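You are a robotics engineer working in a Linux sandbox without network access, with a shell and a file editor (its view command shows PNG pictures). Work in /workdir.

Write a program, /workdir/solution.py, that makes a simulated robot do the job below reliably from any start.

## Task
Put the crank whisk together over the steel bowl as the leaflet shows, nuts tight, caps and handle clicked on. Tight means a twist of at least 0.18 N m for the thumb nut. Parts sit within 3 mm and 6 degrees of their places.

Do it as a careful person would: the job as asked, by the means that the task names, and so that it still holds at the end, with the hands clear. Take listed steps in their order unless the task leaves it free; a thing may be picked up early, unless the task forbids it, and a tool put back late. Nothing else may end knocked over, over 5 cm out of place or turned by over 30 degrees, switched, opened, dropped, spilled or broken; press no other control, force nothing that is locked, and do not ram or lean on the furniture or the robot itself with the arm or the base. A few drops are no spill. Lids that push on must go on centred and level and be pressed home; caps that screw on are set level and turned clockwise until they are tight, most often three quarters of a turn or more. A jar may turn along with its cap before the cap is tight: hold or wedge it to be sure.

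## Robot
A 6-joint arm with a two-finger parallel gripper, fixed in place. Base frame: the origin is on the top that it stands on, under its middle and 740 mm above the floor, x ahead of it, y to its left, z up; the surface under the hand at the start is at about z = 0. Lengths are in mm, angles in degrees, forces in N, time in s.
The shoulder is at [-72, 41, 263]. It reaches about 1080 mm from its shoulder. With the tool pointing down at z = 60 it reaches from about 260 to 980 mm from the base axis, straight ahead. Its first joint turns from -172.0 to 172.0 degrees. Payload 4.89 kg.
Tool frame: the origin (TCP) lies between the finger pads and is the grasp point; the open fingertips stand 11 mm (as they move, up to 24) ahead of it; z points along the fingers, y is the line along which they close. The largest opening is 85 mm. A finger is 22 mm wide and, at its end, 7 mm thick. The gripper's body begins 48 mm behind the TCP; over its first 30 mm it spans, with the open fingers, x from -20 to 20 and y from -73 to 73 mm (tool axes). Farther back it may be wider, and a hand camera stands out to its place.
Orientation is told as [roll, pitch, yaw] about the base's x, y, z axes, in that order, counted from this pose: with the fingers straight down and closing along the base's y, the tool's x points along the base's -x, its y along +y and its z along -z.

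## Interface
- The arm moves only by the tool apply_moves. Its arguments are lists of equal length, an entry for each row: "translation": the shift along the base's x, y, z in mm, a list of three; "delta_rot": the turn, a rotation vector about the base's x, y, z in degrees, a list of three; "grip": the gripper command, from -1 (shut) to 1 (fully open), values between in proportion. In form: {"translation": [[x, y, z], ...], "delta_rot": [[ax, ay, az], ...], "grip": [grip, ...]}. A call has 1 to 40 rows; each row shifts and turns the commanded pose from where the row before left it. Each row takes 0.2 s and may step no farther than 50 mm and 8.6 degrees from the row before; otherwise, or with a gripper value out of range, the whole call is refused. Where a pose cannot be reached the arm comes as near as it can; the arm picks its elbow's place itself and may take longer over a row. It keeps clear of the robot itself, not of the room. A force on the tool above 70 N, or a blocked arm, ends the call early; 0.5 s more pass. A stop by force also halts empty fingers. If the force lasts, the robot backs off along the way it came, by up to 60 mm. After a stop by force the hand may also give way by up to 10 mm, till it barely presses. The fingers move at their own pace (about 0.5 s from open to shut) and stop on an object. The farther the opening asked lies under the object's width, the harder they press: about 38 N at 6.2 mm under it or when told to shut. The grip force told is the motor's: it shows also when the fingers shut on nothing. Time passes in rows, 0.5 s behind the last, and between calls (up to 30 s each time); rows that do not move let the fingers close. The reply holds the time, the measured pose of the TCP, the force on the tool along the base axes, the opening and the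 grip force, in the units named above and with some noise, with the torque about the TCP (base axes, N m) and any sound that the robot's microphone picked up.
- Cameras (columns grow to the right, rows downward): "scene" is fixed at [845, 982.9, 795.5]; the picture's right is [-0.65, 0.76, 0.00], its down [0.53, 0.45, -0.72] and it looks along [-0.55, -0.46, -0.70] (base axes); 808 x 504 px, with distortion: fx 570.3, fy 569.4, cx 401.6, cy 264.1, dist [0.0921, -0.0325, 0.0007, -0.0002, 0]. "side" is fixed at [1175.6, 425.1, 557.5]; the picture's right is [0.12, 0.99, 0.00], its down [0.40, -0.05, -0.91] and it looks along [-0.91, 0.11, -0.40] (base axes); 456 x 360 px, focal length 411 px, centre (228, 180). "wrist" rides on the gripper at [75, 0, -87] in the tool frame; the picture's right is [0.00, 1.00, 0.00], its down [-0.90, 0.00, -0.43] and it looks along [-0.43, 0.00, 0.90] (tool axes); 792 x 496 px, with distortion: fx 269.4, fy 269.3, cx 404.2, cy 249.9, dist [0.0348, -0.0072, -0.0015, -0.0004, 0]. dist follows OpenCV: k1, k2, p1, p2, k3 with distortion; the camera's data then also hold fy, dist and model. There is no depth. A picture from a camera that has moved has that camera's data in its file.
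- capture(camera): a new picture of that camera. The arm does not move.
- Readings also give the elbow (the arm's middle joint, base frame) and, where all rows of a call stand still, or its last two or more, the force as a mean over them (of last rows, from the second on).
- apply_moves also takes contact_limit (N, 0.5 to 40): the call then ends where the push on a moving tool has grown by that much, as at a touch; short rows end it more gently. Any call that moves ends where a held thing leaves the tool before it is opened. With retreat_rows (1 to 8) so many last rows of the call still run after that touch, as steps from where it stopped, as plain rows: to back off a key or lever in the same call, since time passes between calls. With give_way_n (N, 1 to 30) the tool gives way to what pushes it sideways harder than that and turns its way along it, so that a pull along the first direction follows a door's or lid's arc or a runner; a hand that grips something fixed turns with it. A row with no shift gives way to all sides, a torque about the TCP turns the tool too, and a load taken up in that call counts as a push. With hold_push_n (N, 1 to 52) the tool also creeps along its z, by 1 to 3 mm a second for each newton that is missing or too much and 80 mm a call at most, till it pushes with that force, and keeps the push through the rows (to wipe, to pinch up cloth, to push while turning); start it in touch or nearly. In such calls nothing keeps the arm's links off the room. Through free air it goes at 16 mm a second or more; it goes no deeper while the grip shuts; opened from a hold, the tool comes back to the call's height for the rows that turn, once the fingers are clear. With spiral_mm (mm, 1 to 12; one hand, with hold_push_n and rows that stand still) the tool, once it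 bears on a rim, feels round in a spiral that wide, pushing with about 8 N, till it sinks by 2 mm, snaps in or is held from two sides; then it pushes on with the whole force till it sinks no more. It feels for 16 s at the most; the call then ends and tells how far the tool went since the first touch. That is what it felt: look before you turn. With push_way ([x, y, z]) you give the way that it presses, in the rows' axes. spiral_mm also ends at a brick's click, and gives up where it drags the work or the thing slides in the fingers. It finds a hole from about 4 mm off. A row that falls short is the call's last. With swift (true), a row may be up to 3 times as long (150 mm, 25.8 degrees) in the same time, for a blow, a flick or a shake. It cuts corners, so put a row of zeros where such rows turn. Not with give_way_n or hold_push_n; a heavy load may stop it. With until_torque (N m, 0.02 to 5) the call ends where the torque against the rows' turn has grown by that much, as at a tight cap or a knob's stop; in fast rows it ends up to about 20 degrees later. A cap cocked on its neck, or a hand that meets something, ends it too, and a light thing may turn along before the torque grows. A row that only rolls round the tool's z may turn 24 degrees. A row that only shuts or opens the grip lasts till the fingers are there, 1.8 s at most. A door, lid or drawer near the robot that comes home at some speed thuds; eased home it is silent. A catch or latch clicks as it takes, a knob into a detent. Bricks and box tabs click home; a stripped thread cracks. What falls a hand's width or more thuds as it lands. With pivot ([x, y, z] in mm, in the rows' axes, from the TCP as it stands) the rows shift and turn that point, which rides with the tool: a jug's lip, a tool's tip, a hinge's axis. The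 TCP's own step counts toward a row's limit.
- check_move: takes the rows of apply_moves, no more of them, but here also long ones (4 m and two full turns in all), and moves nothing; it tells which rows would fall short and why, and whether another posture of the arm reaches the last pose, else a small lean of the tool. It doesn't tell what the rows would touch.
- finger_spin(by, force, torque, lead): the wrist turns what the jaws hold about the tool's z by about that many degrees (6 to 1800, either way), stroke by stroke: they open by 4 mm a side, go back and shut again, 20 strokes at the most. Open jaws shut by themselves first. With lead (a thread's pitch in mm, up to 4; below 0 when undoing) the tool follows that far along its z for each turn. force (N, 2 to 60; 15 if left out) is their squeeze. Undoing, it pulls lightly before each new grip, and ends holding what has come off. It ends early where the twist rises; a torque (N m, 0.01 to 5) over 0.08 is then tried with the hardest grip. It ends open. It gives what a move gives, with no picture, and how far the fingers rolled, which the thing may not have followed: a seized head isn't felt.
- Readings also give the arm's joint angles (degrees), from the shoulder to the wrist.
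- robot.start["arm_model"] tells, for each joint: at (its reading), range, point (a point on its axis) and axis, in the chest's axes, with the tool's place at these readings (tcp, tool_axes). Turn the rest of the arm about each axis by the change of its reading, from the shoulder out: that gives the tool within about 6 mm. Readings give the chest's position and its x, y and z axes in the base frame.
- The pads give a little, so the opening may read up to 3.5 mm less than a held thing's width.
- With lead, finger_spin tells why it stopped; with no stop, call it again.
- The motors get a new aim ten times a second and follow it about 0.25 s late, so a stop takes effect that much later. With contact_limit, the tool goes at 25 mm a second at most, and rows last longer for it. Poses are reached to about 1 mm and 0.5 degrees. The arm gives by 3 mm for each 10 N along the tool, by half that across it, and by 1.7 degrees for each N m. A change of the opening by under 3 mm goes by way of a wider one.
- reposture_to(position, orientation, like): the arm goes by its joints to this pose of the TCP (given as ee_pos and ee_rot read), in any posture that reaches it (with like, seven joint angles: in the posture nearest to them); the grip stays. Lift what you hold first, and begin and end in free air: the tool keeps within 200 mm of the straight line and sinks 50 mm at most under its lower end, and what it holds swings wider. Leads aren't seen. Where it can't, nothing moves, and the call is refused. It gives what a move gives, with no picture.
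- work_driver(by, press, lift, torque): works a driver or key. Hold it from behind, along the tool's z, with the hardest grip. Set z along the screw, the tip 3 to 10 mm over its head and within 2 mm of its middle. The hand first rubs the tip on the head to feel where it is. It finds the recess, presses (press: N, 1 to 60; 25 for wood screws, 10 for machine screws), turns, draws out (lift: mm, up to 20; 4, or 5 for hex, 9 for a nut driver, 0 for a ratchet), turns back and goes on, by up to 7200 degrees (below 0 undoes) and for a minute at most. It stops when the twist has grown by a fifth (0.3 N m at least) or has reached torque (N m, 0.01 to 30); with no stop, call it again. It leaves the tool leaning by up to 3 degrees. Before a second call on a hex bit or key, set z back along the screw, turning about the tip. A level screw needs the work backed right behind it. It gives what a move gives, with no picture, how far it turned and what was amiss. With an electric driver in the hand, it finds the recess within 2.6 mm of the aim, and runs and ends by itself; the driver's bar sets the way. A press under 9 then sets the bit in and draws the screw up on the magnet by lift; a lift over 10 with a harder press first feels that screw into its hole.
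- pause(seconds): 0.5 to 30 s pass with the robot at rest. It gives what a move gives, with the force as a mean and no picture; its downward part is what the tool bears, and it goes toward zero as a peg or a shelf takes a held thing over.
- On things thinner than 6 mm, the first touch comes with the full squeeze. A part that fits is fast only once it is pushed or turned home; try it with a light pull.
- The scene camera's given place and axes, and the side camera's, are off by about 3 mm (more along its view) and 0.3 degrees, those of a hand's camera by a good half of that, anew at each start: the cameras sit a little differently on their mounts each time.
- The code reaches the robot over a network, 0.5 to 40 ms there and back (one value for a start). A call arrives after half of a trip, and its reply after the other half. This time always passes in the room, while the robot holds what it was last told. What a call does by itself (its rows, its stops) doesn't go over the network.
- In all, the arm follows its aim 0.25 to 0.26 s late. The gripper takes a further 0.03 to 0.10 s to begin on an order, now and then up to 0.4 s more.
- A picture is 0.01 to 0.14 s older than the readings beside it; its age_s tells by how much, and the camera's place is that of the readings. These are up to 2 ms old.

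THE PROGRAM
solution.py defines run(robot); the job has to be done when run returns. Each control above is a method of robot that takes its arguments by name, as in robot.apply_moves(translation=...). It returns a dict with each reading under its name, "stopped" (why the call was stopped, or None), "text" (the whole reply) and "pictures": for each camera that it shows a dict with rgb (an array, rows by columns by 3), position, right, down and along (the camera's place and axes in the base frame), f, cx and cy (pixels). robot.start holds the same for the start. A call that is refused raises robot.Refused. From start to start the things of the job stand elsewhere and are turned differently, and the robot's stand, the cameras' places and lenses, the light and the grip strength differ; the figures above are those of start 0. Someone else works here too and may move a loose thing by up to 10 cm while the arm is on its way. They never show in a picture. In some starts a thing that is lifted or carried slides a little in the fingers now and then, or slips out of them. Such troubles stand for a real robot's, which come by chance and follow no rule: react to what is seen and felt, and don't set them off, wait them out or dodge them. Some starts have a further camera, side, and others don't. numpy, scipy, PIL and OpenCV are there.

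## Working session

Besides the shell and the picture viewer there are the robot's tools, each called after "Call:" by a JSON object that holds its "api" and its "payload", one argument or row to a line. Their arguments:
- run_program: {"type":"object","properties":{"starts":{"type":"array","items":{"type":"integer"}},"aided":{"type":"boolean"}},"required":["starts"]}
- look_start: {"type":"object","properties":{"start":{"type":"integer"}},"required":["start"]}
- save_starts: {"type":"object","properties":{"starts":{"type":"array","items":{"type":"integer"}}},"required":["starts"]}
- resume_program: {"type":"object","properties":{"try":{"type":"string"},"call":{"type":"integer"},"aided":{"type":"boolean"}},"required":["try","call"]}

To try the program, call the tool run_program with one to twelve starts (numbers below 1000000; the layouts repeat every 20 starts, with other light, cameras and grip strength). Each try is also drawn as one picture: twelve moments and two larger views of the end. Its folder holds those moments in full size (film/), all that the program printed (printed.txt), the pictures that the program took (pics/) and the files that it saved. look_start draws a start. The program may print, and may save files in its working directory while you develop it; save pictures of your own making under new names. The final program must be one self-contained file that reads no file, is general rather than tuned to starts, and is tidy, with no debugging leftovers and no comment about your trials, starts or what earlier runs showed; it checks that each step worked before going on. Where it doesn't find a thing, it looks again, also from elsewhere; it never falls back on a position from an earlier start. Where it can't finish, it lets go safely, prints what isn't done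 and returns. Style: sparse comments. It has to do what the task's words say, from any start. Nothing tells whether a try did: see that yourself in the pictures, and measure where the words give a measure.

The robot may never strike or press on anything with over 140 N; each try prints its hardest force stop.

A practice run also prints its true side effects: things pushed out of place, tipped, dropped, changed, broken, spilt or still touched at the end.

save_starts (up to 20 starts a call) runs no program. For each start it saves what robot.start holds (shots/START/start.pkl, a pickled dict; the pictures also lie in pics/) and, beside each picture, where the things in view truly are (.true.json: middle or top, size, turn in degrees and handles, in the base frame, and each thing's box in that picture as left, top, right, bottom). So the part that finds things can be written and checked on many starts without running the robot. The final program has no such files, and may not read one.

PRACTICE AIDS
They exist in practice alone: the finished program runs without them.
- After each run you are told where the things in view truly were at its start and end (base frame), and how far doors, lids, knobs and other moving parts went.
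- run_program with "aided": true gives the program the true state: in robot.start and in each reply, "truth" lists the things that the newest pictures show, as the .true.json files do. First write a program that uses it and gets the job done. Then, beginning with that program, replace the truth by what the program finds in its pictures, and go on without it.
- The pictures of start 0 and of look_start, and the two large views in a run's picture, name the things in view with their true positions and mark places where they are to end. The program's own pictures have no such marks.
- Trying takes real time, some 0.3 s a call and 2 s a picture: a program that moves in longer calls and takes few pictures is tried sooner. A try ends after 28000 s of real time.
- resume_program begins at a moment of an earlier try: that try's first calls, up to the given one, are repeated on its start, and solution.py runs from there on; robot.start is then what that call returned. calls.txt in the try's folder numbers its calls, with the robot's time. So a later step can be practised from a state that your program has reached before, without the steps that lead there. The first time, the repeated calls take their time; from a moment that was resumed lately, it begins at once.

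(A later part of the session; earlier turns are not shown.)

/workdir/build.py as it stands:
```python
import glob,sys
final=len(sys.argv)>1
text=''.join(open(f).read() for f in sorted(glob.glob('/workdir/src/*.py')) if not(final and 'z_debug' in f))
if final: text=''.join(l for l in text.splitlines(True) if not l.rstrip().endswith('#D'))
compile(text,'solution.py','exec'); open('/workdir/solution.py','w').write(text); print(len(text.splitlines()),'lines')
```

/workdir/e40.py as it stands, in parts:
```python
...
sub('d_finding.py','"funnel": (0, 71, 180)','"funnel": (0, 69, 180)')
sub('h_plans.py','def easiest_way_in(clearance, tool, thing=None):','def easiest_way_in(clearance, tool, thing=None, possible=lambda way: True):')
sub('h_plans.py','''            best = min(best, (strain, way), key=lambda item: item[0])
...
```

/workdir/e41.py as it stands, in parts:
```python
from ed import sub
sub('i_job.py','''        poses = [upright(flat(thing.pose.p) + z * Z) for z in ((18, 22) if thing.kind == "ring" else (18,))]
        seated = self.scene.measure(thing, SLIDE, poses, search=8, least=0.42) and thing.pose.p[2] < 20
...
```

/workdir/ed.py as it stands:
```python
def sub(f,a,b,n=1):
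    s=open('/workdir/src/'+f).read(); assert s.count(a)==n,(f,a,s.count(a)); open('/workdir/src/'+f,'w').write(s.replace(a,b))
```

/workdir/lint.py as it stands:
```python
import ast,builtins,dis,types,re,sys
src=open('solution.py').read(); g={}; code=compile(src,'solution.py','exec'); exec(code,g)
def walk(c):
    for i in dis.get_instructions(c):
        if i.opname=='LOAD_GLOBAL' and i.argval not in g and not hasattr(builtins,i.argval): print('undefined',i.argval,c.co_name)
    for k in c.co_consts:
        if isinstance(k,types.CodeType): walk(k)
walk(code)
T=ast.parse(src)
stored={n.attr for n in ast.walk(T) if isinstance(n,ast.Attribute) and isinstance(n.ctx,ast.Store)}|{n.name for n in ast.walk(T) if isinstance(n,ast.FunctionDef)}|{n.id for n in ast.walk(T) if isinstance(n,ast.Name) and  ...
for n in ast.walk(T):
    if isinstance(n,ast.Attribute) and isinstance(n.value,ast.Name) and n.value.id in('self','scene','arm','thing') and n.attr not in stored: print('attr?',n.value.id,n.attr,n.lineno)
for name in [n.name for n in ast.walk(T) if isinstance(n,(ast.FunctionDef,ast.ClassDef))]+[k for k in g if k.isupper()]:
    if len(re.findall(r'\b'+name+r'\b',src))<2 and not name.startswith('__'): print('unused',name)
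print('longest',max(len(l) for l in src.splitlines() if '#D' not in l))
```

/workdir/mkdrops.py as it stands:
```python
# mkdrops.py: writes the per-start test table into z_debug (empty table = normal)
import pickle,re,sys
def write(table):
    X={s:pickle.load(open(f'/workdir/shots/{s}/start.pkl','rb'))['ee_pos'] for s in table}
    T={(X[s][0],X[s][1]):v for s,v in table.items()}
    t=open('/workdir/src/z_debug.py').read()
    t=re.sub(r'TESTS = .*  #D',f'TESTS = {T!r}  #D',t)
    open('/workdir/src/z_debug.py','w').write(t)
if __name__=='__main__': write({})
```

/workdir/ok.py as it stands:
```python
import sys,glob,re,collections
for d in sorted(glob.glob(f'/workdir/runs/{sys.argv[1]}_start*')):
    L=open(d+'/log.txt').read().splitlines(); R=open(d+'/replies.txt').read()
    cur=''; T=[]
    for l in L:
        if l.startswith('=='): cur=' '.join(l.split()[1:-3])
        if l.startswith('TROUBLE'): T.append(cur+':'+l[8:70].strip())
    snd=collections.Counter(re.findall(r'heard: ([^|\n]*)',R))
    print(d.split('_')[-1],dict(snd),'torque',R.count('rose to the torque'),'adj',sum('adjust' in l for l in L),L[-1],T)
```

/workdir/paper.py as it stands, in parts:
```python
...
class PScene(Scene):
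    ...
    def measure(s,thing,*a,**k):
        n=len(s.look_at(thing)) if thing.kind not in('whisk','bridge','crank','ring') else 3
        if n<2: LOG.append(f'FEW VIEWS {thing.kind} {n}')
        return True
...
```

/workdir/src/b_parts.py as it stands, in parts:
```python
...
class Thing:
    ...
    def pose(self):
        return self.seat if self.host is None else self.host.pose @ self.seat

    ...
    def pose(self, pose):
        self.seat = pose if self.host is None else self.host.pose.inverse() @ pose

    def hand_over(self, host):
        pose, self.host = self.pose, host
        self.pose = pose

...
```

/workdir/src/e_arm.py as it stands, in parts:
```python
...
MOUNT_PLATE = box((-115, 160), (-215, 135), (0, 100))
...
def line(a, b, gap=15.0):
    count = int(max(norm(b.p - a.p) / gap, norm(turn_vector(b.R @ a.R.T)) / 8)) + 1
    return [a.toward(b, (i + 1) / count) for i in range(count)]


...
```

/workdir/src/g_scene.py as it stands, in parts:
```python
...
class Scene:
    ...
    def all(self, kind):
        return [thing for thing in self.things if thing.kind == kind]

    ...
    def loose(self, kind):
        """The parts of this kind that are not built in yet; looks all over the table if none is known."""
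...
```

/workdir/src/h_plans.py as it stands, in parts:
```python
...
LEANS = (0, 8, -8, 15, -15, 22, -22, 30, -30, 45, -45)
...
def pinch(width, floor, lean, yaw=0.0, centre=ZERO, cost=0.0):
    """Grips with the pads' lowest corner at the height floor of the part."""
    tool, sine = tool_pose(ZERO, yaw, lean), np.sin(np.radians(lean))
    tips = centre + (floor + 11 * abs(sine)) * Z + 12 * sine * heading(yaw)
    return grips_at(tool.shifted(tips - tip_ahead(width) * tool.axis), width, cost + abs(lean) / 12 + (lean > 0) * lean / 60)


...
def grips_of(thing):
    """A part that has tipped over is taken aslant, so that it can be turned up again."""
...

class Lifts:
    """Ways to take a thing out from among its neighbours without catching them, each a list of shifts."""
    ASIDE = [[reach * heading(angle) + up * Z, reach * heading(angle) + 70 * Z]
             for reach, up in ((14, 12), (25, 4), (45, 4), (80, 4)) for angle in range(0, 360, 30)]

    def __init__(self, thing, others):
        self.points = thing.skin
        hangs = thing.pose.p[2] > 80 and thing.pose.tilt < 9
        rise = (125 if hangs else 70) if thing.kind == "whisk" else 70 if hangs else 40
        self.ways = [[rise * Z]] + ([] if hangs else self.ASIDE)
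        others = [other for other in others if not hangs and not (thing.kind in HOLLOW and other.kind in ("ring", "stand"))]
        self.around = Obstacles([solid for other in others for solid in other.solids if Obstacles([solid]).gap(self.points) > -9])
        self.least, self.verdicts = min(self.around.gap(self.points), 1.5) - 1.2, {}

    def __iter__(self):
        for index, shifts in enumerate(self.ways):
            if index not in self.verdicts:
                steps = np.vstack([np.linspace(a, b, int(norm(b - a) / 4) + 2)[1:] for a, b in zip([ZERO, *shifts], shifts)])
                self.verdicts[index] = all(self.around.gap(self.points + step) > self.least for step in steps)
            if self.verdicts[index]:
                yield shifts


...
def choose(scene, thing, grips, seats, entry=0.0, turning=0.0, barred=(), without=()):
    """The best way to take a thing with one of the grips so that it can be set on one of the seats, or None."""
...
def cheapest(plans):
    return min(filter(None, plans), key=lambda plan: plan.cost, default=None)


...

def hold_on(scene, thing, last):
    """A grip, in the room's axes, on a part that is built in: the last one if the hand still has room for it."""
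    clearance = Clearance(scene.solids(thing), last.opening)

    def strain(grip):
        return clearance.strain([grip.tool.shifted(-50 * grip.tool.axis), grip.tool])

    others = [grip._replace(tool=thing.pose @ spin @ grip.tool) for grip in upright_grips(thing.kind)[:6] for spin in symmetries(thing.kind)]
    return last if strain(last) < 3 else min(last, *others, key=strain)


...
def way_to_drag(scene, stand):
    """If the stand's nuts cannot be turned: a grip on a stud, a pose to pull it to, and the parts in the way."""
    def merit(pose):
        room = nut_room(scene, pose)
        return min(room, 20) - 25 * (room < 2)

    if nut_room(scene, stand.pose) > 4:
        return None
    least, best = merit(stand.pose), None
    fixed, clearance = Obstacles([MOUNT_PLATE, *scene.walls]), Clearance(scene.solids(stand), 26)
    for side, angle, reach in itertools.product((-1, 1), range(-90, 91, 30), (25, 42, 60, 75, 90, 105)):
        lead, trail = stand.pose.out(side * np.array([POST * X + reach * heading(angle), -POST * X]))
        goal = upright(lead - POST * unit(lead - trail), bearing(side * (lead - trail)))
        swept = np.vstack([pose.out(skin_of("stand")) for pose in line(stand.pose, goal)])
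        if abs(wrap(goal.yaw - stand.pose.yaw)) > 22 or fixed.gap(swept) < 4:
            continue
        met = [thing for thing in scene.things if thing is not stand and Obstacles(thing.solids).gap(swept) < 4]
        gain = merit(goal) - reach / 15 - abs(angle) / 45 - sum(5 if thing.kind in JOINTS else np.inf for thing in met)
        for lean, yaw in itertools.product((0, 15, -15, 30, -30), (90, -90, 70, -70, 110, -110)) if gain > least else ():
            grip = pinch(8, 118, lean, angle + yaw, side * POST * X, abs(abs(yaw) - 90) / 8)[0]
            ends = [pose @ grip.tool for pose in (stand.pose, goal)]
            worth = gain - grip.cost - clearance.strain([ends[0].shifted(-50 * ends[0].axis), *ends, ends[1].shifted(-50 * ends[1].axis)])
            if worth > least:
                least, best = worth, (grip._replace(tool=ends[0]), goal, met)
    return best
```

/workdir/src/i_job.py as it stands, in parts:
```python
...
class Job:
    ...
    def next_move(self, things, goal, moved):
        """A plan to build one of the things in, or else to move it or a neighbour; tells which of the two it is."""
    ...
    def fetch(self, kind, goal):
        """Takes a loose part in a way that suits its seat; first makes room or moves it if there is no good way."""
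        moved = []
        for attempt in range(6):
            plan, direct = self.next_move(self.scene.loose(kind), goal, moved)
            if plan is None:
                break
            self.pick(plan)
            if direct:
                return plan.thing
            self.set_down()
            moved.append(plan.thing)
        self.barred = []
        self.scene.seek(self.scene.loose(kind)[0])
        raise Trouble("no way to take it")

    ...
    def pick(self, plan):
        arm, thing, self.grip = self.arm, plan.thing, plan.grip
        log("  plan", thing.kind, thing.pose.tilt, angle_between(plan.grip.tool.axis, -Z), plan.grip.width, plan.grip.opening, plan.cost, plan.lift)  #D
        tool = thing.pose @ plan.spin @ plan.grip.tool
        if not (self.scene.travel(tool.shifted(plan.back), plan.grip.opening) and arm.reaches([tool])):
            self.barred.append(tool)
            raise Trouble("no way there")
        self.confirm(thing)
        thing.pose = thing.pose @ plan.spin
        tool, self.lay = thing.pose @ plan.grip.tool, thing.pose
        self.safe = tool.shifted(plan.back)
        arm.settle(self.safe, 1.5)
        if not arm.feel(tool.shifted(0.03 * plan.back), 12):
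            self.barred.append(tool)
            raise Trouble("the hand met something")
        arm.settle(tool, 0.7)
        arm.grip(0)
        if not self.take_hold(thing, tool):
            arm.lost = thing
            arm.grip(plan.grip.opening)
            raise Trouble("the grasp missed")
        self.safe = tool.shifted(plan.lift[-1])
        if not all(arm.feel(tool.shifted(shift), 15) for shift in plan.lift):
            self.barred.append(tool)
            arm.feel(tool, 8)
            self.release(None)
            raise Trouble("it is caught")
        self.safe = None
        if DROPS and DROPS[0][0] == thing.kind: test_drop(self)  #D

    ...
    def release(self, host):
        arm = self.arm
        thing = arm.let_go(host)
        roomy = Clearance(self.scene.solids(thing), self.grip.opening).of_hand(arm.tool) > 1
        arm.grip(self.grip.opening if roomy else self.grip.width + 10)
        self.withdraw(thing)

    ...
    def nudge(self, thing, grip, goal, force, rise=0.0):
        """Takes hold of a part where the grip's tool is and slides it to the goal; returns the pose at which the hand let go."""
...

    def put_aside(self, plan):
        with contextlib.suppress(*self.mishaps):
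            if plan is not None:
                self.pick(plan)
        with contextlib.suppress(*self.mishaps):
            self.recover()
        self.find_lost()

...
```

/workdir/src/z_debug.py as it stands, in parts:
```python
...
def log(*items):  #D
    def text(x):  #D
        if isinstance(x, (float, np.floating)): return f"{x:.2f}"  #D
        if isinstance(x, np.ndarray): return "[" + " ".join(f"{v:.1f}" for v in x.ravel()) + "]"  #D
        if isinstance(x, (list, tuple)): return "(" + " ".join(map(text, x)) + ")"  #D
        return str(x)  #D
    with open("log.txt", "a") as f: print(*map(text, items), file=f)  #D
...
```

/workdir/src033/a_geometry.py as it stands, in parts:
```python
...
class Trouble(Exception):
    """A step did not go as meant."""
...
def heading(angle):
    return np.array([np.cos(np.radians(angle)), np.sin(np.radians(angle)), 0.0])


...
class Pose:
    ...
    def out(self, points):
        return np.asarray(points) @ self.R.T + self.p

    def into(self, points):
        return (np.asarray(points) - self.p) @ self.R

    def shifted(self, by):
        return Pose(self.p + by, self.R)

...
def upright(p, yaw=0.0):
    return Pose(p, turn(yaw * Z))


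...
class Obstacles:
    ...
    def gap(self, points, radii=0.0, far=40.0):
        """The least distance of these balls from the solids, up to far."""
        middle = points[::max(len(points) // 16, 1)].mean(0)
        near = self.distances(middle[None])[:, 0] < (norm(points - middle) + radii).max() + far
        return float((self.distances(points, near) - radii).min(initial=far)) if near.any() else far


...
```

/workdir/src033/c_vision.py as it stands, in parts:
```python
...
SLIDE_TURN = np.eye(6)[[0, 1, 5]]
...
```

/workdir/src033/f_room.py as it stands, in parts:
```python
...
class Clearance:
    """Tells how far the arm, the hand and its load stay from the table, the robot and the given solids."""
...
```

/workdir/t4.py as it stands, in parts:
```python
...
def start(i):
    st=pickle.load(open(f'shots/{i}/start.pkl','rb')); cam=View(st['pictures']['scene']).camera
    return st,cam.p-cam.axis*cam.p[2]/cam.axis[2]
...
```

```bash
cd /workdir && cp -r src src034b && python3 - <<'E'
from ed import sub
sub('h_plans.py','''class Lifts:
    """Ways to take''','''def hanging(thing):
    return thing.pose.p[2] > 80 and thing.pose.tilt < 9


class Lifts:
    """Ways to take''')
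sub('h_plans.py','''        self.points = thing.skin
        hangs = thing.pose.p[2] > 80 and thing.pose.tilt < 9
''','''        self.points, hangs = thing.skin, hanging(thing)
''')
open('src/h_plans.py','a').write('''

def way_to_shift(scene, rack, things, cost):
    """A grip on the rack and a pose close to its place, at which one of the things can be taken at less than this cost."""
    home, best = rack.pose, None
    moving = [thing for thing in scene.things if rack in (thing, thing.host)]
    load, solids = home.into(np.vstack([thing.skin for thing in moving])), scene.solids(*moving)
    around, clearance = Obstacles([MOUNT_PLATE, *solids, *scene.reserved]), Clearance(solids, 84)
    grips = [pinch(66, 101, lean, yaw)[0] for lean in LEANS[:7] for yaw in (0, 180)]
    for angle, yaw in itertools.product(range(0, 360, 45), (-16, 0, 16)):
        rack.pose = goal = upright(home.p + 36 * heading(angle), home.yaw + yaw)
        if around.gap(np.vstack([pose.out(load) for pose in line(home, goal)])) < 4:
            continue
        strains = [grip.cost + clearance.strain(hold_and_back(home @ grip.tool, goal @ grip.tool)) for grip in grips]
        plan = cheapest(choose(scene, thing, [grip for grip in grips_of(thing) if grip.cost < cost], [thing.pose]) for thing in things)
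        if plan and plan.cost + min(strains) / 2 < cost:
            grip = grips[np.argmin(strains)]
            cost, best = plan.cost + min(strains) / 2, (grip._replace(tool=home @ grip.tool), goal)
    rack.pose = home
    return best
''')
sub('h_plans.py','''def hold_on(scene, thing, last):''','''def hold_and_back(start, end):
    """The hand's poses as it comes, takes hold, moves a thing a little and leaves."""
    return [start.shifted(-50 * start.axis), start, end, end.shifted(-50 * end.axis)]


def hold_on(scene, thing, last):''')
sub('h_plans.py','''            ends = [pose @ grip.tool for pose in (stand.pose, goal)]
            worth = gain - grip.cost - clearance.strain([ends[0].shifted(-50 * ends[0].axis), *ends, ends[1].shifted(-50 * ends[1].axis)])
            if worth > least:
                least, best = worth, (grip._replace(tool=ends[0]), goal, met)''','''            worth = gain - grip.cost - clearance.strain(hold_and_back(stand.pose @ grip.tool, goal @ grip.tool))
            if worth > least:
                least, best = worth, (grip._replace(tool=stand.pose @ grip.tool), goal, met)''')
sub('i_job.py','''            plan, direct = self.next_move(self.scene.loose(kind), goal, moved)
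            if plan is None:
                break
''','''            plan, direct = self.next_move(self.scene.loose(kind), goal, moved)
            if (plan is None or plan.cost > 18 and kind != "whisk") and self.shift_rack(kind, plan.cost - 8 if plan else 99):
                continue
            if plan is None:
                break
''')
sub('i_job.py','''    def put_aside(self, plan):''','''    def shift_rack(self, kind, cost):
        """Slides the rack a little, once only, if a part behind it can then be taken at less than this cost; tells whether it did."""
        scene = self.scene
        for rack in set(scene.all("rack")) - self.located:
            near = [thing for thing in scene.things if thing.host is None and Obstacles(rack.solids).gap(thing.skin, far=150) < 120]
            riders = [thing for thing in near if hanging(thing)]
            behind = [thing for thing in near if thing.kind == kind and thing not in riders]
            for thing in riders:
                thing.hand_over(rack)
            grip, goal = behind and way_to_shift(scene, rack, behind, cost) or (None, None)
            if grip is not None:
                log("  rack", goal.p - rack.pose.p, goal.yaw - rack.pose.yaw, grip.cost)  #D
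                self.located.add(rack)
                self.barred, way = [], [rack.pose, *line(rack.pose, goal)]
                with contextlib.suppress(*self.mishaps):
                    self.nudge(rack, grip, goal, 20, 3)
                with contextlib.suppress(*self.mishaps):
                    scene.measure(rack, SLIDE_TURN, way, search=8)
            for thing in riders:
                thing.hand_over(None)
            return grip is not None
        return False

    def put_aside(self, plan):''')
sub('i_job.py','''            self.release(None)
            raise Trouble("it is caught")''','''            self.release(None)
            thing.pose = self.lay
            raise Trouble("it is caught")''')
E
python3 build.py; cat dev.py; cat paper/out_4_44.txt | tail -n +32; pgrep -af paper.py
```

```text
2371 lines
import glob,pickle,sys,os
for _f in sorted(glob.glob('/workdir/src/*.py')): exec(compile(open(_f).read(),_f,'exec'))
np.set_printoptions(precision=2,suppress=True,linewidth=170)
def nominal():
    s,c=np.sin(np.radians(25.46)),np.cos(np.radians(25.46))
    return Pose([75,0,-87],np.c_[[0,1,0],[-c,0,-s],[-s,0,c]])
def loadview(n,mount):
    p=pickle.load(open(n if n.endswith('.pkl') else n+'.pkl','rb'))
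    return View(p,Pose(p['ee_pos'],Rotation.from_euler('xyz',p['ee_rot'],degrees=True).as_matrix()@DOWN),p.get('grip') or 85,mount)
def overlay(view,items,scale=3,pad=25,solids=(),creases=False,size=None):
    tr=[Trace(view,sh,pose,solids,3,creases) for sh,pose in items]
    px=np.vstack([t.pixel for t in tr])
    if not len(px): px=view.project(items[0][1].p)[None]
    H,W=view.rgb.shape[:2]
    lo=np.clip(px.min(0)-pad,0,[W-9,H-9]).astype(int); hi=np.clip(px.max(0)+pad,lo+8,[W,H]).astype(int)
    if size: scale=min(size/(hi-lo).max(),8)
    im=cv2.resize(view.rgb[lo[1]:hi[1],lo[0]:hi[0],::-1].copy(),None,fx=scale,fy=scale,interpolation=cv2.INTER_CUBIC)
    for q in px: cv2.circle(im,tuple(np.rint(((q-lo+.5)*scale-.5)*8).astype(int).tolist()),8,(255,0,255),-1,cv2.LINE_AA,3)
    return im
def sheet(ims,cols,name='/workdir/v/a.png'):
    H=max(i.shape[0] for i in ims);W=max(i.shape[1] for i in ims)
    out=np.zeros((H*-(-len(ims)//cols),W*cols,3),np.uint8)
    for k,i in enumerate(ims): out[k//cols*H:k//cols*H+i.shape[0],k%cols*W:k%cols*W+i.shape[1]]=i
    cv2.imwrite(name,out)
def mount1():
    return Pose([74.05,0.19,-87.74],turn([0.03,-0.03,-0.15])@nominal().R)
def pview(view,o,u,v,w,h,s,st=10):
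    o,u,v=map(lambda a:np.asarray(a,float),(o,u,v))
    A,B=np.meshgrid((np.arange(int(w*s))+.5)/s-w/2,h/2-(np.arange(int(h*s))+.5)/s)
    uv=view.project(o+A[...,None]*u+B[...,None]*v).astype(np.float32)
    im=cv2.remap(view.rgb,uv[...,0],uv[...,1],cv2.INTER_CUBIC)[...,::-1].copy()
    import geo
    return geo.grid(im,w,h,s,st)
def tri(views,uvs):
    A=np.zeros((3,3)); b=np.zeros(3)
    for v,uv in zip(views,uvs):
        d=v.rays(np.array([uv],float))[0]; M=np.eye(3)-np.outer(d,d); A+=M; b+=M@v.camera.p
    return np.linalg.solve(A,b)
from truth import truth as _truth
KIND={'whisk stand':'stand','bowl ring':'ring','footed steel bowl':'bowl','gear bridge':'bridge','spacer':'spacer','wire whisk':'whisk','small gear':'gear','crank gear':'crank','sugar funnel':'funnel','thumb nut':'nut','spindle cap':'cap','axle cap':'blue cap','crank knob':'handle'}
def truth_poses(T):
    out=[]
    for t in T:
        k=KIND.get(t['name'],t['name']); c=np.array(t['centre'],float); P=upright([c[0],c[1],t['foot_top_z'][0]],t['yaw'])
        if k=='bridge': P=P.shifted(-27.5*P.R[:,1])
        if k=='crank': P=P.shifted(-14.5*P.R[:,0])
        if k=='whisk': P=upright(c)
        out.append((k,P))
    return out
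def loadsv(d):
    D=pickle.load(open(d+'/sv.pkl','rb'))
    for k in 'VBK':
        out=[]
        for x in D[k]: v=View.__new__(View); v.__dict__.update(x); out.append(v)
        D[k]=out
    return D
35 16/4 ok picks 19 hard [] ['  drag [ 85.7 486.  142.3] [ 0.  0. -1.]', '  drag [ 85.7 486.  142.3] [ 0.  0. -1.]'] 112s
36 7/3 ok picks 17 hard [] [] 56s
```

```bash
cd /workdir && python3 - <<'E'
from ed import sub
sub('i_job.py','''            near = [thing for thing in scene.things if thing.host is None and Obstacles(rack.solids).gap(thing.skin, far=150) < 120]
            riders = [thing for thing in near if hanging(thing)]
            behind = [thing for thing in near if thing.kind == kind and thing not in riders]
''','''            gaps = {thing: Obstacles(rack.solids).gap(thing.skin, far=150) for thing in scene.things if thing.host is None}
            riders = [thing for thing, gap in gaps.items() if gap < 5 and hanging(thing)]
            behind = [thing for thing, gap in gaps.items() if gap < 120 and thing.kind == kind and thing not in riders]
''')
E
python3 build.py; sleep 200; cat paper/out_4_44.txt | tail -n +34; timeout 370 python3 paper.py x 19 22 23 27
```

```text
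2371 lines
37 3/14 ok picks 18 hard [] [] 59s
38 4/9 ok picks 19 hard [] [] 94s
39 19/10 ok picks 17 hard [] [] 57s
41 13/19 ok picks 17 hard [] [] 76s
40 16/3 ok picks 18 hard [] ['  drag [-86.5 291.4 144.3] [-0.2 -0.2 -1', '  drag [-86.5 291.4 144.3] [-0.2 -0.2 -1'] 103s
22 8/3 ok picks 22 hard [] ['  rack [-36.   0.   0.] 0.0 0.0'] 98s
19 11/8 ok picks 17 hard [] ['  rack [-36.   0.   0.] 0.0 0.0'] 104s
23 0/13 ok picks 17 hard [] ['  drag [161.  220.4 144.3] [-0.1 -0.2 -1', '  rack [-36.   0.   0.] 16.0 0.0'] 142s
27 0/13 ok picks 18 hard [] ['  drag [142.8 227.8 144.3] [-0.1 -0.2 -1', '  rack [ 25.5 -25.5   0. ] -16.0 0.0'] 150s
```

```bash
cd /workdir; cat paper/out_4_44.txt | tail -n 2; pgrep -af paper.py; python3 mkdrops.py; python3 build.py; python3 lint.py
```

```text
42 1/15 ok picks 18 hard [] [] 71s
43 16/18 ok picks 22 hard [] ['TROUBLE no way to its place ', 'TROUBLE no way to its place ', 'TROUBLE no way to its place ', 'TROUBLE no way to its place '] 245s
2371 lines
longest 146
```

Call:
{"api": "run_program", "payload": {
  "starts": [60,80,61,77,62,63,65,68,69,72],
  "aided": true
}}

```text
start 60: the program ran to its end; ended at 1732 s after 907 calls; force stops 0; side effects: none; picture: runs/035_start60/film.png
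truly, at the start (base frame, mm): whisk stand middle [120.0, 401.0, 79.0], turned 154.0 degrees; bowl ring middle [-64.0, 214.0, 6.0], turned 73.0 degrees; footed steel bowl middle [-244.0, 371.0, 52.0], turned 45.0 degrees; gear bridge middle [-39.0, 614.0, 37.0], turned -137.0 degrees; spacer middle [373.0, 611.0, 20.0], turned -81.0 degrees; wire whisk middle [290.0, 931.0, 64.0], turned 105.0 degrees; small gear middle [467.0, 806.0, 9.0], turned -117.0 degrees; spacer middle [229.0, 706.0, 20.0], turned -165.0 degrees; wire whisk middle [279.0, 566.0, 22.0], turned -30.0 degrees; small gear middle [225.0, 968.0, 9.0], turned 141.0 degrees; crank gear middle [123.0, 908.0, 32.0], turned 35.0 degrees; sugar funnel middle [233.0, 877.0, 116.0], turned 45.0 degrees; thumb nut middle [427.0, 398.0, 8.0], turned 140.0 degrees; spindle cap middle [267.0, 761.0, 7.0], turned -104.0 degrees; thumb nut middle [198.0, 609.0, 8.0], turned 144.0 degrees; spindle cap middle [272.0, 629.0, 7.0], turned 9.0 degrees
truly, at the end (base frame, mm): whisk stand middle [120.0, 400.0, 79.0], turned 154.0 degrees; bowl ring middle [119.0, 400.0, 24.0], turned -27.0 degrees; footed steel bowl middle [119.0, 400.0, 70.0], turned -31.0 degrees; gear bridge middle [132.0, 424.0, 169.0], turned -26.0 degrees; spacer middle [234.0, 344.0, 113.0], turned -109.0 degrees; wire whisk middle [158.0, 380.0, 111.0], turned -17.0 degrees; small gear middle [82.0, 419.0, 158.0], turned -29.0 degrees; spacer middle [5.0, 456.0, 113.0], turned -146.0 degrees; wire whisk middle [81.0, 419.0, 111.0], turned -85.0 degrees; small gear middle [158.0, 380.0, 158.0], turned -150.0 degrees; crank gear middle [133.0, 393.0, 181.0], turned -26.0 degrees; sugar funnel middle [148.0, 456.0, 148.0], turned 23.0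 degrees; thumb nut middle [235.0, 344.0, 153.0], turned 135.0 degrees; spindle cap middle [158.0, 380.0, 175.0], turned 115.0 degrees; thumb nut middle [5.0, 456.0, 153.0], turned 174.0 degrees; spindle cap middle [81.0, 419.0, 175.0], turned 78.0 degrees

start 80: the program ran to its end; ended at 1514 s after 777 calls; force stops 0; side effects: none; picture: runs/035_start80/film.png
truly, at the start (base frame, mm): whisk stand middle [120.0, 401.0, 79.0], turned 154.0 degrees; bowl ring middle [-64.0, 214.0, 6.0], turned 73.0 degrees; footed steel bowl middle [-244.0, 371.0, 52.0], turned 45.0 degrees; gear bridge middle [-39.0, 614.0, 37.0], turned -137.0 degrees; spacer middle [373.0, 611.0, 20.0], turned -81.0 degrees; wire whisk middle [290.0, 931.0, 64.0], turned 105.0 degrees; small gear middle [467.0, 806.0, 9.0], turned -117.0 degrees; spacer middle [229.0, 706.0, 20.0], turned -165.0 degrees; wire whisk middle [279.0, 566.0, 22.0], turned -30.0 degrees; small gear middle [225.0, 968.0, 9.0], turned 141.0 degrees; crank gear middle [123.0, 908.0, 32.0], turned 35.0 degrees; sugar funnel middle [233.0, 877.0, 116.0], turned 45.0 degrees; thumb nut middle [427.0, 398.0, 8.0], turned 140.0 degrees; spindle cap middle [267.0, 761.0, 7.0], turned -104.0 degrees; thumb nut middle [198.0, 609.0, 8.0], turned 144.0 degrees; spindle cap middle [272.0, 629.0, 7.0], turned 9.0 degrees
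truly, at the end (base frame, mm): whisk stand middle [119.0, 399.0, 79.0], turned 154.0 degrees; bowl ring middle [119.0, 400.0, 24.0], turned 92.0 degrees; footed steel bowl middle [119.0, 399.0, 70.0], turned -48.0 degrees; gear bridge middle [131.0, 424.0, 169.0], turned -26.0 degrees; spacer middle [234.0, 343.0, 113.0], turned -111.0 degrees; wire whisk middle [156.0, 380.0, 111.0], turned -138.0 degrees; small gear middle [82.0, 419.0, 158.0], turned -29.0 degrees; spacer middle [5.0, 456.0, 113.0], turned -147.0 degrees; wire whisk middle [82.0, 418.0, 111.0], turned -85.0 degrees; small gear middle [156.0, 380.0, 158.0], turned -151.0 degrees; crank gear middle [132.0, 393.0, 181.0], turned -26.0 degrees; sugar funnel middle [147.0, 456.0, 148.0], turned 44.0 degrees; thumb nut middle [234.0, 342.0, 153.0], turned 136.0 degrees; spindle cap middle [156.0, 380.0, 175.0], turned -26.0 degrees; thumb nut middle [5.0, 456.0, 153.0], turned 175.0 degrees; spindle cap middle [82.0, 418.0, 175.0], turned 86.0 degrees

start 61: the program ran to its end; ended at 1343 s after 672 calls; force stops 0; side effects: none; picture: runs/035_start61/film.png
truly, at the start (base frame, mm): whisk stand middle [380.0, 290.0, 79.0], turned 4.0 degrees; bowl ring middle [128.0, 258.0, 6.0], turned -15.0 degrees; footed steel bowl middle [-4.0, 488.0, 52.0], turned -82.0 degrees; gear bridge middle [405.0, 443.0, 37.0], turned 0.0 degrees; spacer middle [649.0, 277.0, 20.0], turned 160.0 degrees; wire whisk middle [799.0, 324.0, 22.0], turned -142.0 degrees; small gear middle [838.0, 535.0, 9.0], turned -117.0 degrees; spacer middle [656.0, 332.0, 20.0], turned -90.0 degrees; wire whisk middle [797.0, 220.0, 22.0], turned -115.0 degrees; small gear middle [586.0, 288.0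, 9.0], turned 159.0 degrees; crank gear middle [765.0, 194.0, 32.0], turned 47.0 degrees; sugar funnel middle [784.0, 455.0, 116.0], turned 0.0 degrees; thumb nut middle [713.0, 543.0, 8.0], turned 179.0 degrees; spindle cap middle [590.0, 198.0, 7.0], turned -68.0 degrees; thumb nut middle [609.0, 376.0, 8.0], turned -114.0 degrees; spindle cap middle [872.0, 330.0, 7.0], turned 29.0 degrees
truly, at the end (base frame, mm): whisk stand middle [379.0, 289.0, 79.0], turned 4.0 degrees; bowl ring middle [378.0, 289.0, 24.0], turned -12.0 degrees; footed steel bowl middle [379.0, 289.0, 70.0], turned -148.0 degrees; gear bridge middle [378.0, 317.0, 169.0], turned 4.0 degrees; spacer middle [506.0, 298.0, 113.0], turned 175.0 degrees; wire whisk middle [338.0, 286.0, 111.0], turned -134.0 degrees; small gear middle [422.0, 293.0, 158.0], turned 106.0 degrees; spacer middle [252.0, 281.0, 113.0], turned -69.0 degrees; wire whisk middle [422.0, 293.0, 111.0], turned -122.0 degrees; small gear middle [338.0, 286.0, 158.0], turned 43.0 degrees; crank gear middle [395.0, 291.0, 181.0], turned 3.0 degrees; sugar funnel middle [376.0, 353.0, 148.0], turned 64.0 degrees; thumb nut middle [251.0, 281.0, 153.0], turned -83.0 degrees; spindle cap middle [338.0, 286.0, 175.0], turned -44.0 degrees; thumb nut middle [507.0, 298.0, 153.0], turned -40.0 degrees; spindle cap middle [422.0, 293.0, 175.0], turned 23.0 degrees

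start 77: the program ran to its end; ended at 1394 s after 681 calls; force stops 0; side effects: none; picture: runs/035_start77/film.png
truly, at the start (base frame, mm): whisk stand middle [427.0, 236.0, 79.0], turned 1.0 degrees; bowl ring middle [158.0, 190.0, 6.0], turned -16.0 degrees; footed steel bowl middle [89.0, 396.0, 52.0], turned -8.0 degrees; gear bridge middle [433.0, 424.0, 37.0], turned 0.0 degrees; spacer middle [629.0, -9.0, 20.0], turned -95.0 degrees; wire whisk middle [809.0, 342.0, 26.0], turned 133.0 degrees; small gear middle [827.0, -57.0, 9.0], turned -98.0 degrees; spacer middle [930.0, 368.0, 20.0], turned 125.0 degrees; wire whisk middle [683.0, -62.0, 23.0], turned 123.0 degrees; small gear middle [663.0, 148.0, 9.0], turned 103.0 degrees; crank gear middle [828.0, 152.0, 32.0], turned -134.0 degrees; sugar funnel middle [822.0, 412.0, 116.0], turned 1.0 degrees; thumb nut middle [743.0, 215.0, 8.0], turned 156.0 degrees; spindle cap middle [698.0, -2.0, 7.0], turned 103.0 degrees; thumb nut middle [678.0, 294.0, 8.0], turned 106.0 degrees; spindle cap middle [842.0, 321.0, 7.0], turned -180.0 degrees
truly, at the end (base frame, mm): whisk stand middle [426.0, 235.0, 79.0], turned 1.0 degrees; bowl ring middle [427.0, 236.0, 24.0], turned -75.0 degrees; footed steel bowl middle [426.0, 235.0, 70.0], turned -59.0 degrees; gear bridge middle [425.0, 262.0, 170.0], turned 1.0 degrees; spacer middle [298.0, 232.0, 113.0], turned -34.0 degrees; wire whisk middle [468.0, 235.0, 111.0], turned -165.0 degrees; small gear middle [468.0, 235.0, 158.0], turned -119.0 degrees; spacer middle [554.0, 237.0, 113.0], turned -154.0 degrees; wire whisk middle [384.0, 233.0, 111.0], turned 117.0 degrees; small gear middle [384.0, 233.0, 158.0], turned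 105.0 degrees; crank gear middle [441.0, 235.0, 181.0], turned 2.0 degrees; sugar funnel middle [425.0, 298.0, 149.0], turned 63.0 degrees; thumb nut middle [298.0, 232.0, 153.0], turned 128.0 degrees; spindle cap middle [384.0, 233.0, 175.0], turned 174.0 degrees; thumb nut middle [554.0, 238.0, 153.0], turned 35.0 degrees; spindle cap middle [468.0, 235.0, 175.0], turned 102.0 degrees

start 62: the program ran to its end; ended at 1505 s after 757 calls; force stops 0; side effects: none; picture: runs/035_start62/film.png
truly, at the start (base frame, mm): whisk stand middle [383.0, -97.0, 79.0], turned 58.0 degrees; bowl ring middle [213.0, 101.0, 6.0], turned -71.0 degrees; footed steel bowl middle [381.0, 300.0, 52.0], turned 44.0 degrees; gear bridge middle [592.0, 49.0, 37.0], turned -43.0 degrees; spacer middle [648.0, -159.0, 20.0], turned -173.0 degrees; wire whisk middle [597.0, -169.0, 22.0], turned 148.0 degrees; small gear middle [944.0, -116.0, 9.0], turned 112.0 degrees; spacer middle [667.0, -432.0, 20.0], turned -135.0 degrees; wire whisk middle [850.0, -284.0, 26.0], turned 9.0 degrees; small gear middle [750.0, -463.0, 9.0], turned 92.0 degrees; crank gear middle [656.0, -264.0, 32.0], turned -14.0 degrees; sugar funnel middle [865.0, -236.0, 116.0], turned -40.0 degrees; thumb nut middle [675.0, -516.0, 8.0], turned -35.0 degrees; spindle cap middle [701.0, -399.0, 7.0], turned 125.0 degrees; thumb nut middle [921.0, -403.0, 8.0], turned -130.0 degrees; spindle cap middle [415.0, -418.0, 7.0], turned -74.0 degrees
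truly, at the end (base frame, mm): whisk stand middle [382.0, -96.0, 79.0], turned 58.0 degrees; bowl ring middle [383.0, -97.0, 24.0], turned -128.0 degrees; footed steel bowl middle [383.0, -96.0, 70.0], turned -63.0 degrees; gear bridge middle [405.0, -111.0, 169.0], turned -122.0 degrees; spacer middle [451.0, 12.0, 113.0], turned -130.0 degrees; wire whisk middle [405.0, -60.0, 111.0], turned -103.0 degrees; small gear middle [360.0, -131.0, 158.0], turned -14.0 degrees; spacer middle [314.0, -205.0, 113.0], turned 100.0 degrees; wire whisk middle [360.0, -131.0, 111.0], turned 119.0 degrees; small gear middle [405.0, -60.0, 158.0], turned 24.0 degrees; crank gear middle [374.0, -109.0, 181.0], turned -122.0 degrees; sugar funnel middle [437.0, -132.0, 148.0], turned -47.0 degrees; thumb nut middle [314.0, -205.0, 153.0], turned -74.0 degrees; spindle cap middle [360.0, -131.0, 175.0], turned 128.0 degrees; thumb nut middle [450.0, 12.0, 153.0], turned -154.0 degrees; spindle cap middle [405.0, -60.0, 175.0], turned -112.0 degrees

start 63: the program ran to its end; ended at 1297 s after 673 calls; force stops 0; side effects: none; picture: runs/035_start63/film.png
truly, at the start (base frame, mm): whisk stand middle [470.0, -81.0, 79.0], turned -45.0 degrees; bowl ring middle [286.0, 112.0, 6.0], turned -33.0 degrees; footed steel bowl middle [344.0, 379.0, 52.0], turned -55.0 degrees; gear bridge middle [571.0, 82.0, 37.0], turned -46.0 degrees; spacer middle [649.0, -178.0, 20.0], turned -143.0 degrees; wire whisk middle [875.0, -319.0, 22.0], turned -57.0 degrees; small gear middle [710.0, -234.0, 9.0], turned -52.0 degrees; spacer middle [628.0, -324.0, 20.0], turned -20.0 degrees; wire whisk middle [786.0, -429.0, 22.0], turned 149.0 degrees; small gear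 middle [620.0, -230.0, 9.0], turned -170.0 degrees; crank gear middle [407.0, -435.0, 32.0], turned 178.0 degrees; sugar funnel middle [831.0, -244.0, 116.0], turned -51.0 degrees; thumb nut middle [337.0, -224.0, 8.0], turned 2.0 degrees; spindle cap middle [570.0, -38.0, 7.0], turned 130.0 degrees; thumb nut middle [664.0, -410.0, 8.0], turned -14.0 degrees; spindle cap middle [492.0, -258.0, 7.0], turned 13.0 degrees
truly, at the end (base frame, mm): whisk stand middle [470.0, -81.0, 79.0], turned -45.0 degrees; bowl ring middle [468.0, -81.0, 24.0], turned -24.0 degrees; footed steel bowl middle [469.0, -81.0, 70.0], turned -136.0 degrees; gear bridge middle [489.0, -62.0, 169.0], turned -45.0 degrees; spacer middle [380.0, 9.0, 113.0], turned 156.0 degrees; wire whisk middle [499.0, -110.0, 111.0], turned -147.0 degrees; small gear middle [499.0, -110.0, 158.0], turned 23.0 degrees; spacer middle [560.0, -172.0, 113.0], turned -11.0 degrees; wire whisk middle [439.0, -52.0, 111.0], turned 175.0 degrees; small gear middle [439.0, -52.0, 158.0], turned 60.0 degrees; crank gear middle [481.0, -92.0, 181.0], turned -43.0 degrees; sugar funnel middle [515.0, -37.0, 148.0], turned 9.0 degrees; thumb nut middle [379.0, 9.0, 153.0], turned -48.0 degrees; spindle cap middle [499.0, -110.0, 175.0], turned 60.0 degrees; thumb nut middle [560.0, -172.0, 153.0], turned -31.0 degrees; spindle cap middle [439.0, -52.0, 175.0], turned -77.0 degrees

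start 65: the program ran to its end; ended at 1355 s after 707 calls; force stops 0; side effects: none; picture: runs/035_start65/film.png
truly, at the start (base frame, mm): whisk stand middle [415.0, -191.0, 79.0], turned 75.0 degrees; bowl ring middle [208.0, -35.0, 6.0], turned -51.0 degrees; footed steel bowl middle [361.0, 319.0, 52.0], turned 106.0 degrees; gear bridge middle [597.0, -19.0, 37.0], turned -44.0 degrees; spacer middle [925.0, -413.0, 20.0], turned 157.0 degrees; wire whisk middle [562.0, -386.0, 22.0], turned -54.0 degrees; small gear middle [708.0, -456.0, 9.0], turned 169.0 degrees; spacer middle [584.0, -337.0, 20.0], turned -71.0 degrees; wire whisk middle [778.0, -452.0, 22.0], turned 176.0 degrees; small gear middle [658.0, -505.0, 9.0], turned 66.0 degrees; crank gear middle [678.0, -318.0, 32.0], turned -46.0 degrees; sugar funnel middle [858.0, -309.0, 116.0], turned -59.0 degrees; thumb nut middle [607.0, -247.0, 8.0], turned -167.0 degrees; spindle cap middle [561.0, -411.0, 7.0], turned -50.0 degrees; thumb nut middle [884.0, -460.0, 8.0], turned -112.0 degrees; spindle cap middle [816.0, -538.0, 7.0], turned -154.0 degrees
truly, at the end (base frame, mm): whisk stand middle [414.0, -191.0, 79.0], turned 75.0 degrees; bowl ring middle [414.0, -190.0, 24.0], turned -61.0 degrees; footed steel bowl middle [415.0, -190.0, 70.0], turned 20.0 degrees; gear bridge middle [440.0, -198.0, 169.0], turned -105.0 degrees; spacer middle [447.0, -67.0, 113.0], turned -144.0 degrees; wire whisk middle [425.0, -150.0, 111.0], turned -51.0 degrees; small gear middle [404.0, -231.0, 158.0], turned 96.0 degrees; spacer middle [380.0, -315.0, 113.0], turned -92.0 degrees; wire whisk middle [404.0, -231.0, 111.0], turned -36.0 degrees; small gear middle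 [425.0, -150.0, 158.0], turned 75.0 degrees; crank gear middle [410.0, -205.0, 181.0], turned -104.0 degrees; sugar funnel middle [476.0, -208.0, 148.0], turned -49.0 degrees; thumb nut middle [380.0, -314.0, 153.0], turned 165.0 degrees; spindle cap middle [425.0, -150.0, 175.0], turned -79.0 degrees; thumb nut middle [447.0, -67.0, 153.0], turned -130.0 degrees; spindle cap middle [404.0, -231.0, 175.0], turned 155.0 degrees

start 68: the program ran to its end; ended at 1304 s after 682 calls; force stops 0; side effects: none; picture: runs/035_start68/film.png
truly, at the start (base frame, mm): whisk stand middle [425.0, 277.0, 79.0], turned -2.0 degrees; bowl ring middle [141.0, 297.0, 6.0], turned 30.0 degrees; footed steel bowl middle [58.0, 545.0, 52.0], turned -158.0 degrees; gear bridge middle [442.0, 468.0, 37.0], turned 0.0 degrees; spacer middle [904.0, 273.0, 20.0], turned 1.0 degrees; wire whisk middle [657.0, 454.0, 78.0], turned 0.0 degrees; small gear middle [912.0, 94.0, 9.0], turned 91.0 degrees; spacer middle [814.0, 268.0, 20.0], turned -97.0 degrees; wire whisk middle [845.0, 205.0, 22.0], turned 149.0 degrees; small gear middle [697.0, 195.0, 9.0], turned -178.0 degrees; crank gear middle [739.0, 359.0, 32.0], turned 7.0 degrees; sugar funnel middle [822.0, 453.0, 116.0], turned 0.0 degrees; thumb nut middle [424.0, 105.0, 8.0], turned -9.0 degrees; spindle cap middle [595.0, 143.0, 7.0], turned 117.0 degrees; thumb nut middle [717.0, 584.0, 8.0], turned -3.0 degrees; spindle cap middle [627.0, 312.0, 7.0], turned 69.0 degrees
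truly, at the end (base frame, mm): whisk stand middle [425.0, 277.0, 79.0], turned -2.0 degrees; bowl ring middle [426.0, 277.0, 24.0], turned -2.0 degrees; footed steel bowl middle [426.0, 278.0, 70.0], turned 151.0 degrees; gear bridge middle [427.0, 304.0, 170.0], turned -2.0 degrees; spacer middle [297.0, 280.0, 113.0], turned -41.0 degrees; wire whisk middle [468.0, 275.0, 111.0], turned -22.0 degrees; small gear middle [469.0, 275.0, 158.0], turned 99.0 degrees; spacer middle [553.0, 273.0, 113.0], turned -49.0 degrees; wire whisk middle [384.0, 279.0, 111.0], turned -6.0 degrees; small gear middle [384.0, 279.0, 158.0], turned 161.0 degrees; crank gear middle [441.0, 276.0, 181.0], turned -1.0 degrees; sugar funnel middle [429.0, 341.0, 149.0], turned 57.0 degrees; thumb nut middle [297.0, 280.0, 153.0], turned -50.0 degrees; spindle cap middle [384.0, 279.0, 175.0], turned 125.0 degrees; thumb nut middle [553.0, 273.0, 153.0], turned -25.0 degrees; spindle cap middle [468.0, 275.0, 175.0], turned 117.0 degrees

start 69: the program ran to its end; ended at 1339 s after 651 calls; force stops 0; side effects: none; picture: runs/035_start69/film.png
truly, at the start (base frame, mm): whisk stand middle [348.0, 44.0, 79.0], turned 89.0 degrees; bowl ring middle [190.0, 93.0, 6.0], turned 15.0 degrees; footed steel bowl middle [111.0, 316.0, 52.0], turned -173.0 degrees; gear bridge middle [427.0, 278.0, 37.0], turned -2.0 degrees; spacer middle [935.0, -20.0, 20.0], turned 0.0 degrees; wire whisk middle [835.0, 393.0, 23.0], turned -84.0 degrees; small gear middle [682.0, 191.0, 9.0], turned 53.0 degrees; spacer middle [598.0, 164.0, 20.0], turned 132.0 degrees; wire whisk middle [741.0, 89.0, 22.0], turned 4.0 degrees; small gear middle [785.0, 443.0, 9.0], turned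 76.0 degrees; crank gear middle [499.0, 114.0, 32.0], turned -145.0 degrees; sugar funnel middle [832.0, 302.0, 116.0], turned 2.0 degrees; thumb nut middle [900.0, 111.0, 8.0], turned 166.0 degrees; spindle cap middle [709.0, 74.0, 7.0], turned -171.0 degrees; thumb nut middle [805.0, -102.0, 8.0], turned -151.0 degrees; spindle cap middle [651.0, -19.0, 7.0], turned -98.0 degrees
truly, at the end (base frame, mm): whisk stand middle [344.0, 44.0, 79.0], turned 89.0 degrees; bowl ring middle [345.0, 45.0, 24.0], turned 6.0 degrees; footed steel bowl middle [345.0, 44.0, 70.0], turned 96.0 degrees; gear bridge middle [372.0, 43.0, 170.0], turned -91.0 degrees; spacer middle [347.0, 172.0, 113.0], turned 79.0 degrees; wire whisk middle [344.0, 2.0, 111.0], turned -103.0 degrees; small gear middle [344.0, 2.0, 158.0], turned -166.0 degrees; spacer middle [343.0, -84.0, 113.0], turned 60.0 degrees; wire whisk middle [346.0, 86.0, 111.0], turned -169.0 degrees; small gear middle [346.0, 86.0, 158.0], turned -44.0 degrees; crank gear middle [344.0, 29.0, 181.0], turned -90.0 degrees; sugar funnel middle [408.0, 43.0, 149.0], turned -19.0 degrees; thumb nut middle [346.0, 172.0, 153.0], turned 147.0 degrees; spindle cap middle [346.0, 86.0, 175.0], turned 128.0 degrees; thumb nut middle [343.0, -84.0, 153.0], turned 158.0 degrees; spindle cap middle [344.0, 2.0, 175.0], turned -158.0 degrees

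start 72: the program ran to its end; ended at 1509 s after 732 calls; force stops 0; side effects: none; picture: runs/035_start72/film.png
truly, at the start (base frame, mm): whisk stand middle [311.0, 137.0, 79.0], turned -97.0 degrees; bowl ring middle [120.0, 203.0, 6.0], turned -19.0 degrees; footed steel bowl middle [70.0, 416.0, 52.0], turned -17.0 degrees; gear bridge middle [390.0, 395.0, 37.0], turned 8.0 degrees; spacer middle [939.0, 173.0, 20.0], turned -158.0 degrees; wire whisk middle [674.0, 484.0, 22.0], turned -64.0 degrees; small gear middle [772.0, 16.0, 9.0], turned 172.0 degrees; spacer middle [515.0, 193.0, 20.0], turned 76.0 degrees; wire whisk middle [648.0, 79.0, 22.0], turned 9.0 degrees; small gear middle [919.0, 382.0, 9.0], turned -170.0 degrees; crank gear middle [501.0, 82.0, 32.0], turned -150.0 degrees; sugar funnel middle [821.0, 401.0, 116.0], turned -4.0 degrees; thumb nut middle [465.0, 210.0, 8.0], turned 178.0 degrees; spindle cap middle [727.0, 314.0, 7.0], turned -29.0 degrees; thumb nut middle [785.0, 176.0, 8.0], turned 76.0 degrees; spindle cap middle [807.0, 309.0, 7.0], turned 50.0 degrees
truly, at the end (base frame, mm): whisk stand middle [309.0, 138.0, 79.0], turned -97.0 degrees; bowl ring middle [309.0, 138.0, 24.0], turned -90.0 degrees; footed steel bowl middle [308.0, 138.0, 70.0], turned -145.0 degrees; gear bridge middle [336.0, 133.0, 169.0], turned -97.0 degrees; spacer middle [325.0, 264.0, 113.0], turned -105.0 degrees; wire whisk middle [305.0, 94.0, 111.0], turned -62.0 degrees; small gear middle [315.0, 178.0, 158.0], turned -105.0 degrees; spacer middle [293.0, 11.0, 113.0], turned 11.0 degrees; wire whisk middle [315.0, 178.0, 111.0], turned -46.0 degrees; small gear middle [305.0, 94.0, 158.0], turned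 -75.0 degrees; crank gear middle [308.0, 122.0, 181.0], turned -97.0 degrees; sugar funnel middle [372.0, 128.0, 148.0], turned -12.0 degrees; thumb nut middle [293.0, 11.0, 153.0], turned -115.0 degrees; spindle cap middle [305.0, 94.0, 175.0], turned 38.0 degrees; thumb nut middle [325.0, 265.0, 153.0], turned 86.0 degrees; spindle cap middle [315.0, 178.0, 175.0], turned 53.0 degrees
```

```bash
cd /workdir; python3 ok.py 035; grep -n -A6 "^  rack" runs/035_start*/log.txt | cut -c1-170 | head -40; grep -n -B3 -A1 TROUBLE paper/43.txt | cut -c1-150 | head -50
```

```text
start60 {'snap': 4} torque 2 adj 6 END 1729.90 286.94 304 MB ['ring:no way there', 'bowl:the grasp missed', 'whisk:the whisk slipped out of the fingers', 'blue cap:the blue cap slipped out of the fingers']
start61 {'snap': 4} torque 2 adj 5 END 1341.00 202.56 295 MB ['spacer:it is not where it was']
start62 {'snap': 3, 'snap ': 1} torque 2 adj 6 END 1502.90 237.65 301 MB ['whisk:the grasp missed', 'whisk:it is not where it was']
start63 {'snap': 2, 'snap ': 2} torque 2 adj 5 END 1294.70 191.48 299 MB []
start65 {'snap': 4} torque 2 adj 5 END 1352.70 212.19 295 MB ['bowl:the grasp missed']
start68 {'snap': 4} torque 2 adj 4 END 1301.50 187.15 297 MB ['spacer:the grasp missed']
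start69 {'snap': 4} torque 2 adj 5    way 1.95 []
start72 {'snap': 4} torque 2 adj 6 END 1507.40 250.16 299 MB ['cap:the grasp missed']
start77 {'snap': 4} torque 2 adj 5 END 1391.80 185.55 299 MB []
start80 {'snap': 4} torque 2 adj 6 END 1512.00 238.84 301 MB []
runs/035_start60/log.txt:288:  rack [25.5 -25.5 0.0] -16.00 0.00
runs/035_start60/log.txt-289-   pic 105
runs/035_start60/log.txt-290-   pic 106
runs/035_start60/log.txt-291-   pic 107
runs/035_start60/log.txt-292-  measure rack [-2.0 -0.4 0.0] [0.0 0.0 0.4] 0.60 3
runs/035_start60/log.txt-293-  plan gear 0.00 15.00 27 45 5.81 ([0.0 0.0 40.0])
runs/035_start60/log.txt-294-   pic 108
--
runs/035_start72/log.txt:219:  rack [25.5 -25.5 0.0] -344.00 0.00
runs/035_start72/log.txt-220-   pic 75
runs/035_start72/log.txt-221-   pic 76
runs/035_start72/log.txt-222-   pic 77
runs/035_start72/log.txt-223-  measure rack [0.1 -0.2 0.0] [0.0 0.0 -0.0] 0.67 3
runs/035_start72/log.txt-224-  plan whisk 85.00 60.00 9 27 5.90 ([0.0 0.0 70.0])
runs/035_start72/log.txt-225-   pic 78
--
runs/035_start80/log.txt:253:  rack [25.5 -25.5 0.0] -16.00 0.00
runs/035_start80/log.txt-254-   pic 93
runs/035_start80/log.txt-255-   pic 94
runs/035_start80/log.txt-256-   pic 95
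runs/035_start80/log.txt-257-  measure rack [-0.5 -1.3 0.0] [0.0 0.0 0.1] 0.69 3
runs/035_start80/log.txt-258-  plan gear 0.00 15.00 27 45 5.77 ([0.0 0.0 40.0])
runs/035_start80/log.txt-259-   pic 96
31-   way None
32-   way None
33-   way None
34:TROUBLE no way to its place 
35-== nut 1 0.0 1530.5
--
42-   way None
43-   way None
44-   way None
45:TROUBLE no way to its place 
46-== nut 2 0.0 1567.7
--
53-   way None
54-   way None
55-   way None
56:TROUBLE no way to its place 
57-== nut 3 0.0 1604.5
--
64-   way None
65-   way None
66-   way None
67:TROUBLE no way to its place 
68-== nut 4 0.0 1644.5
```

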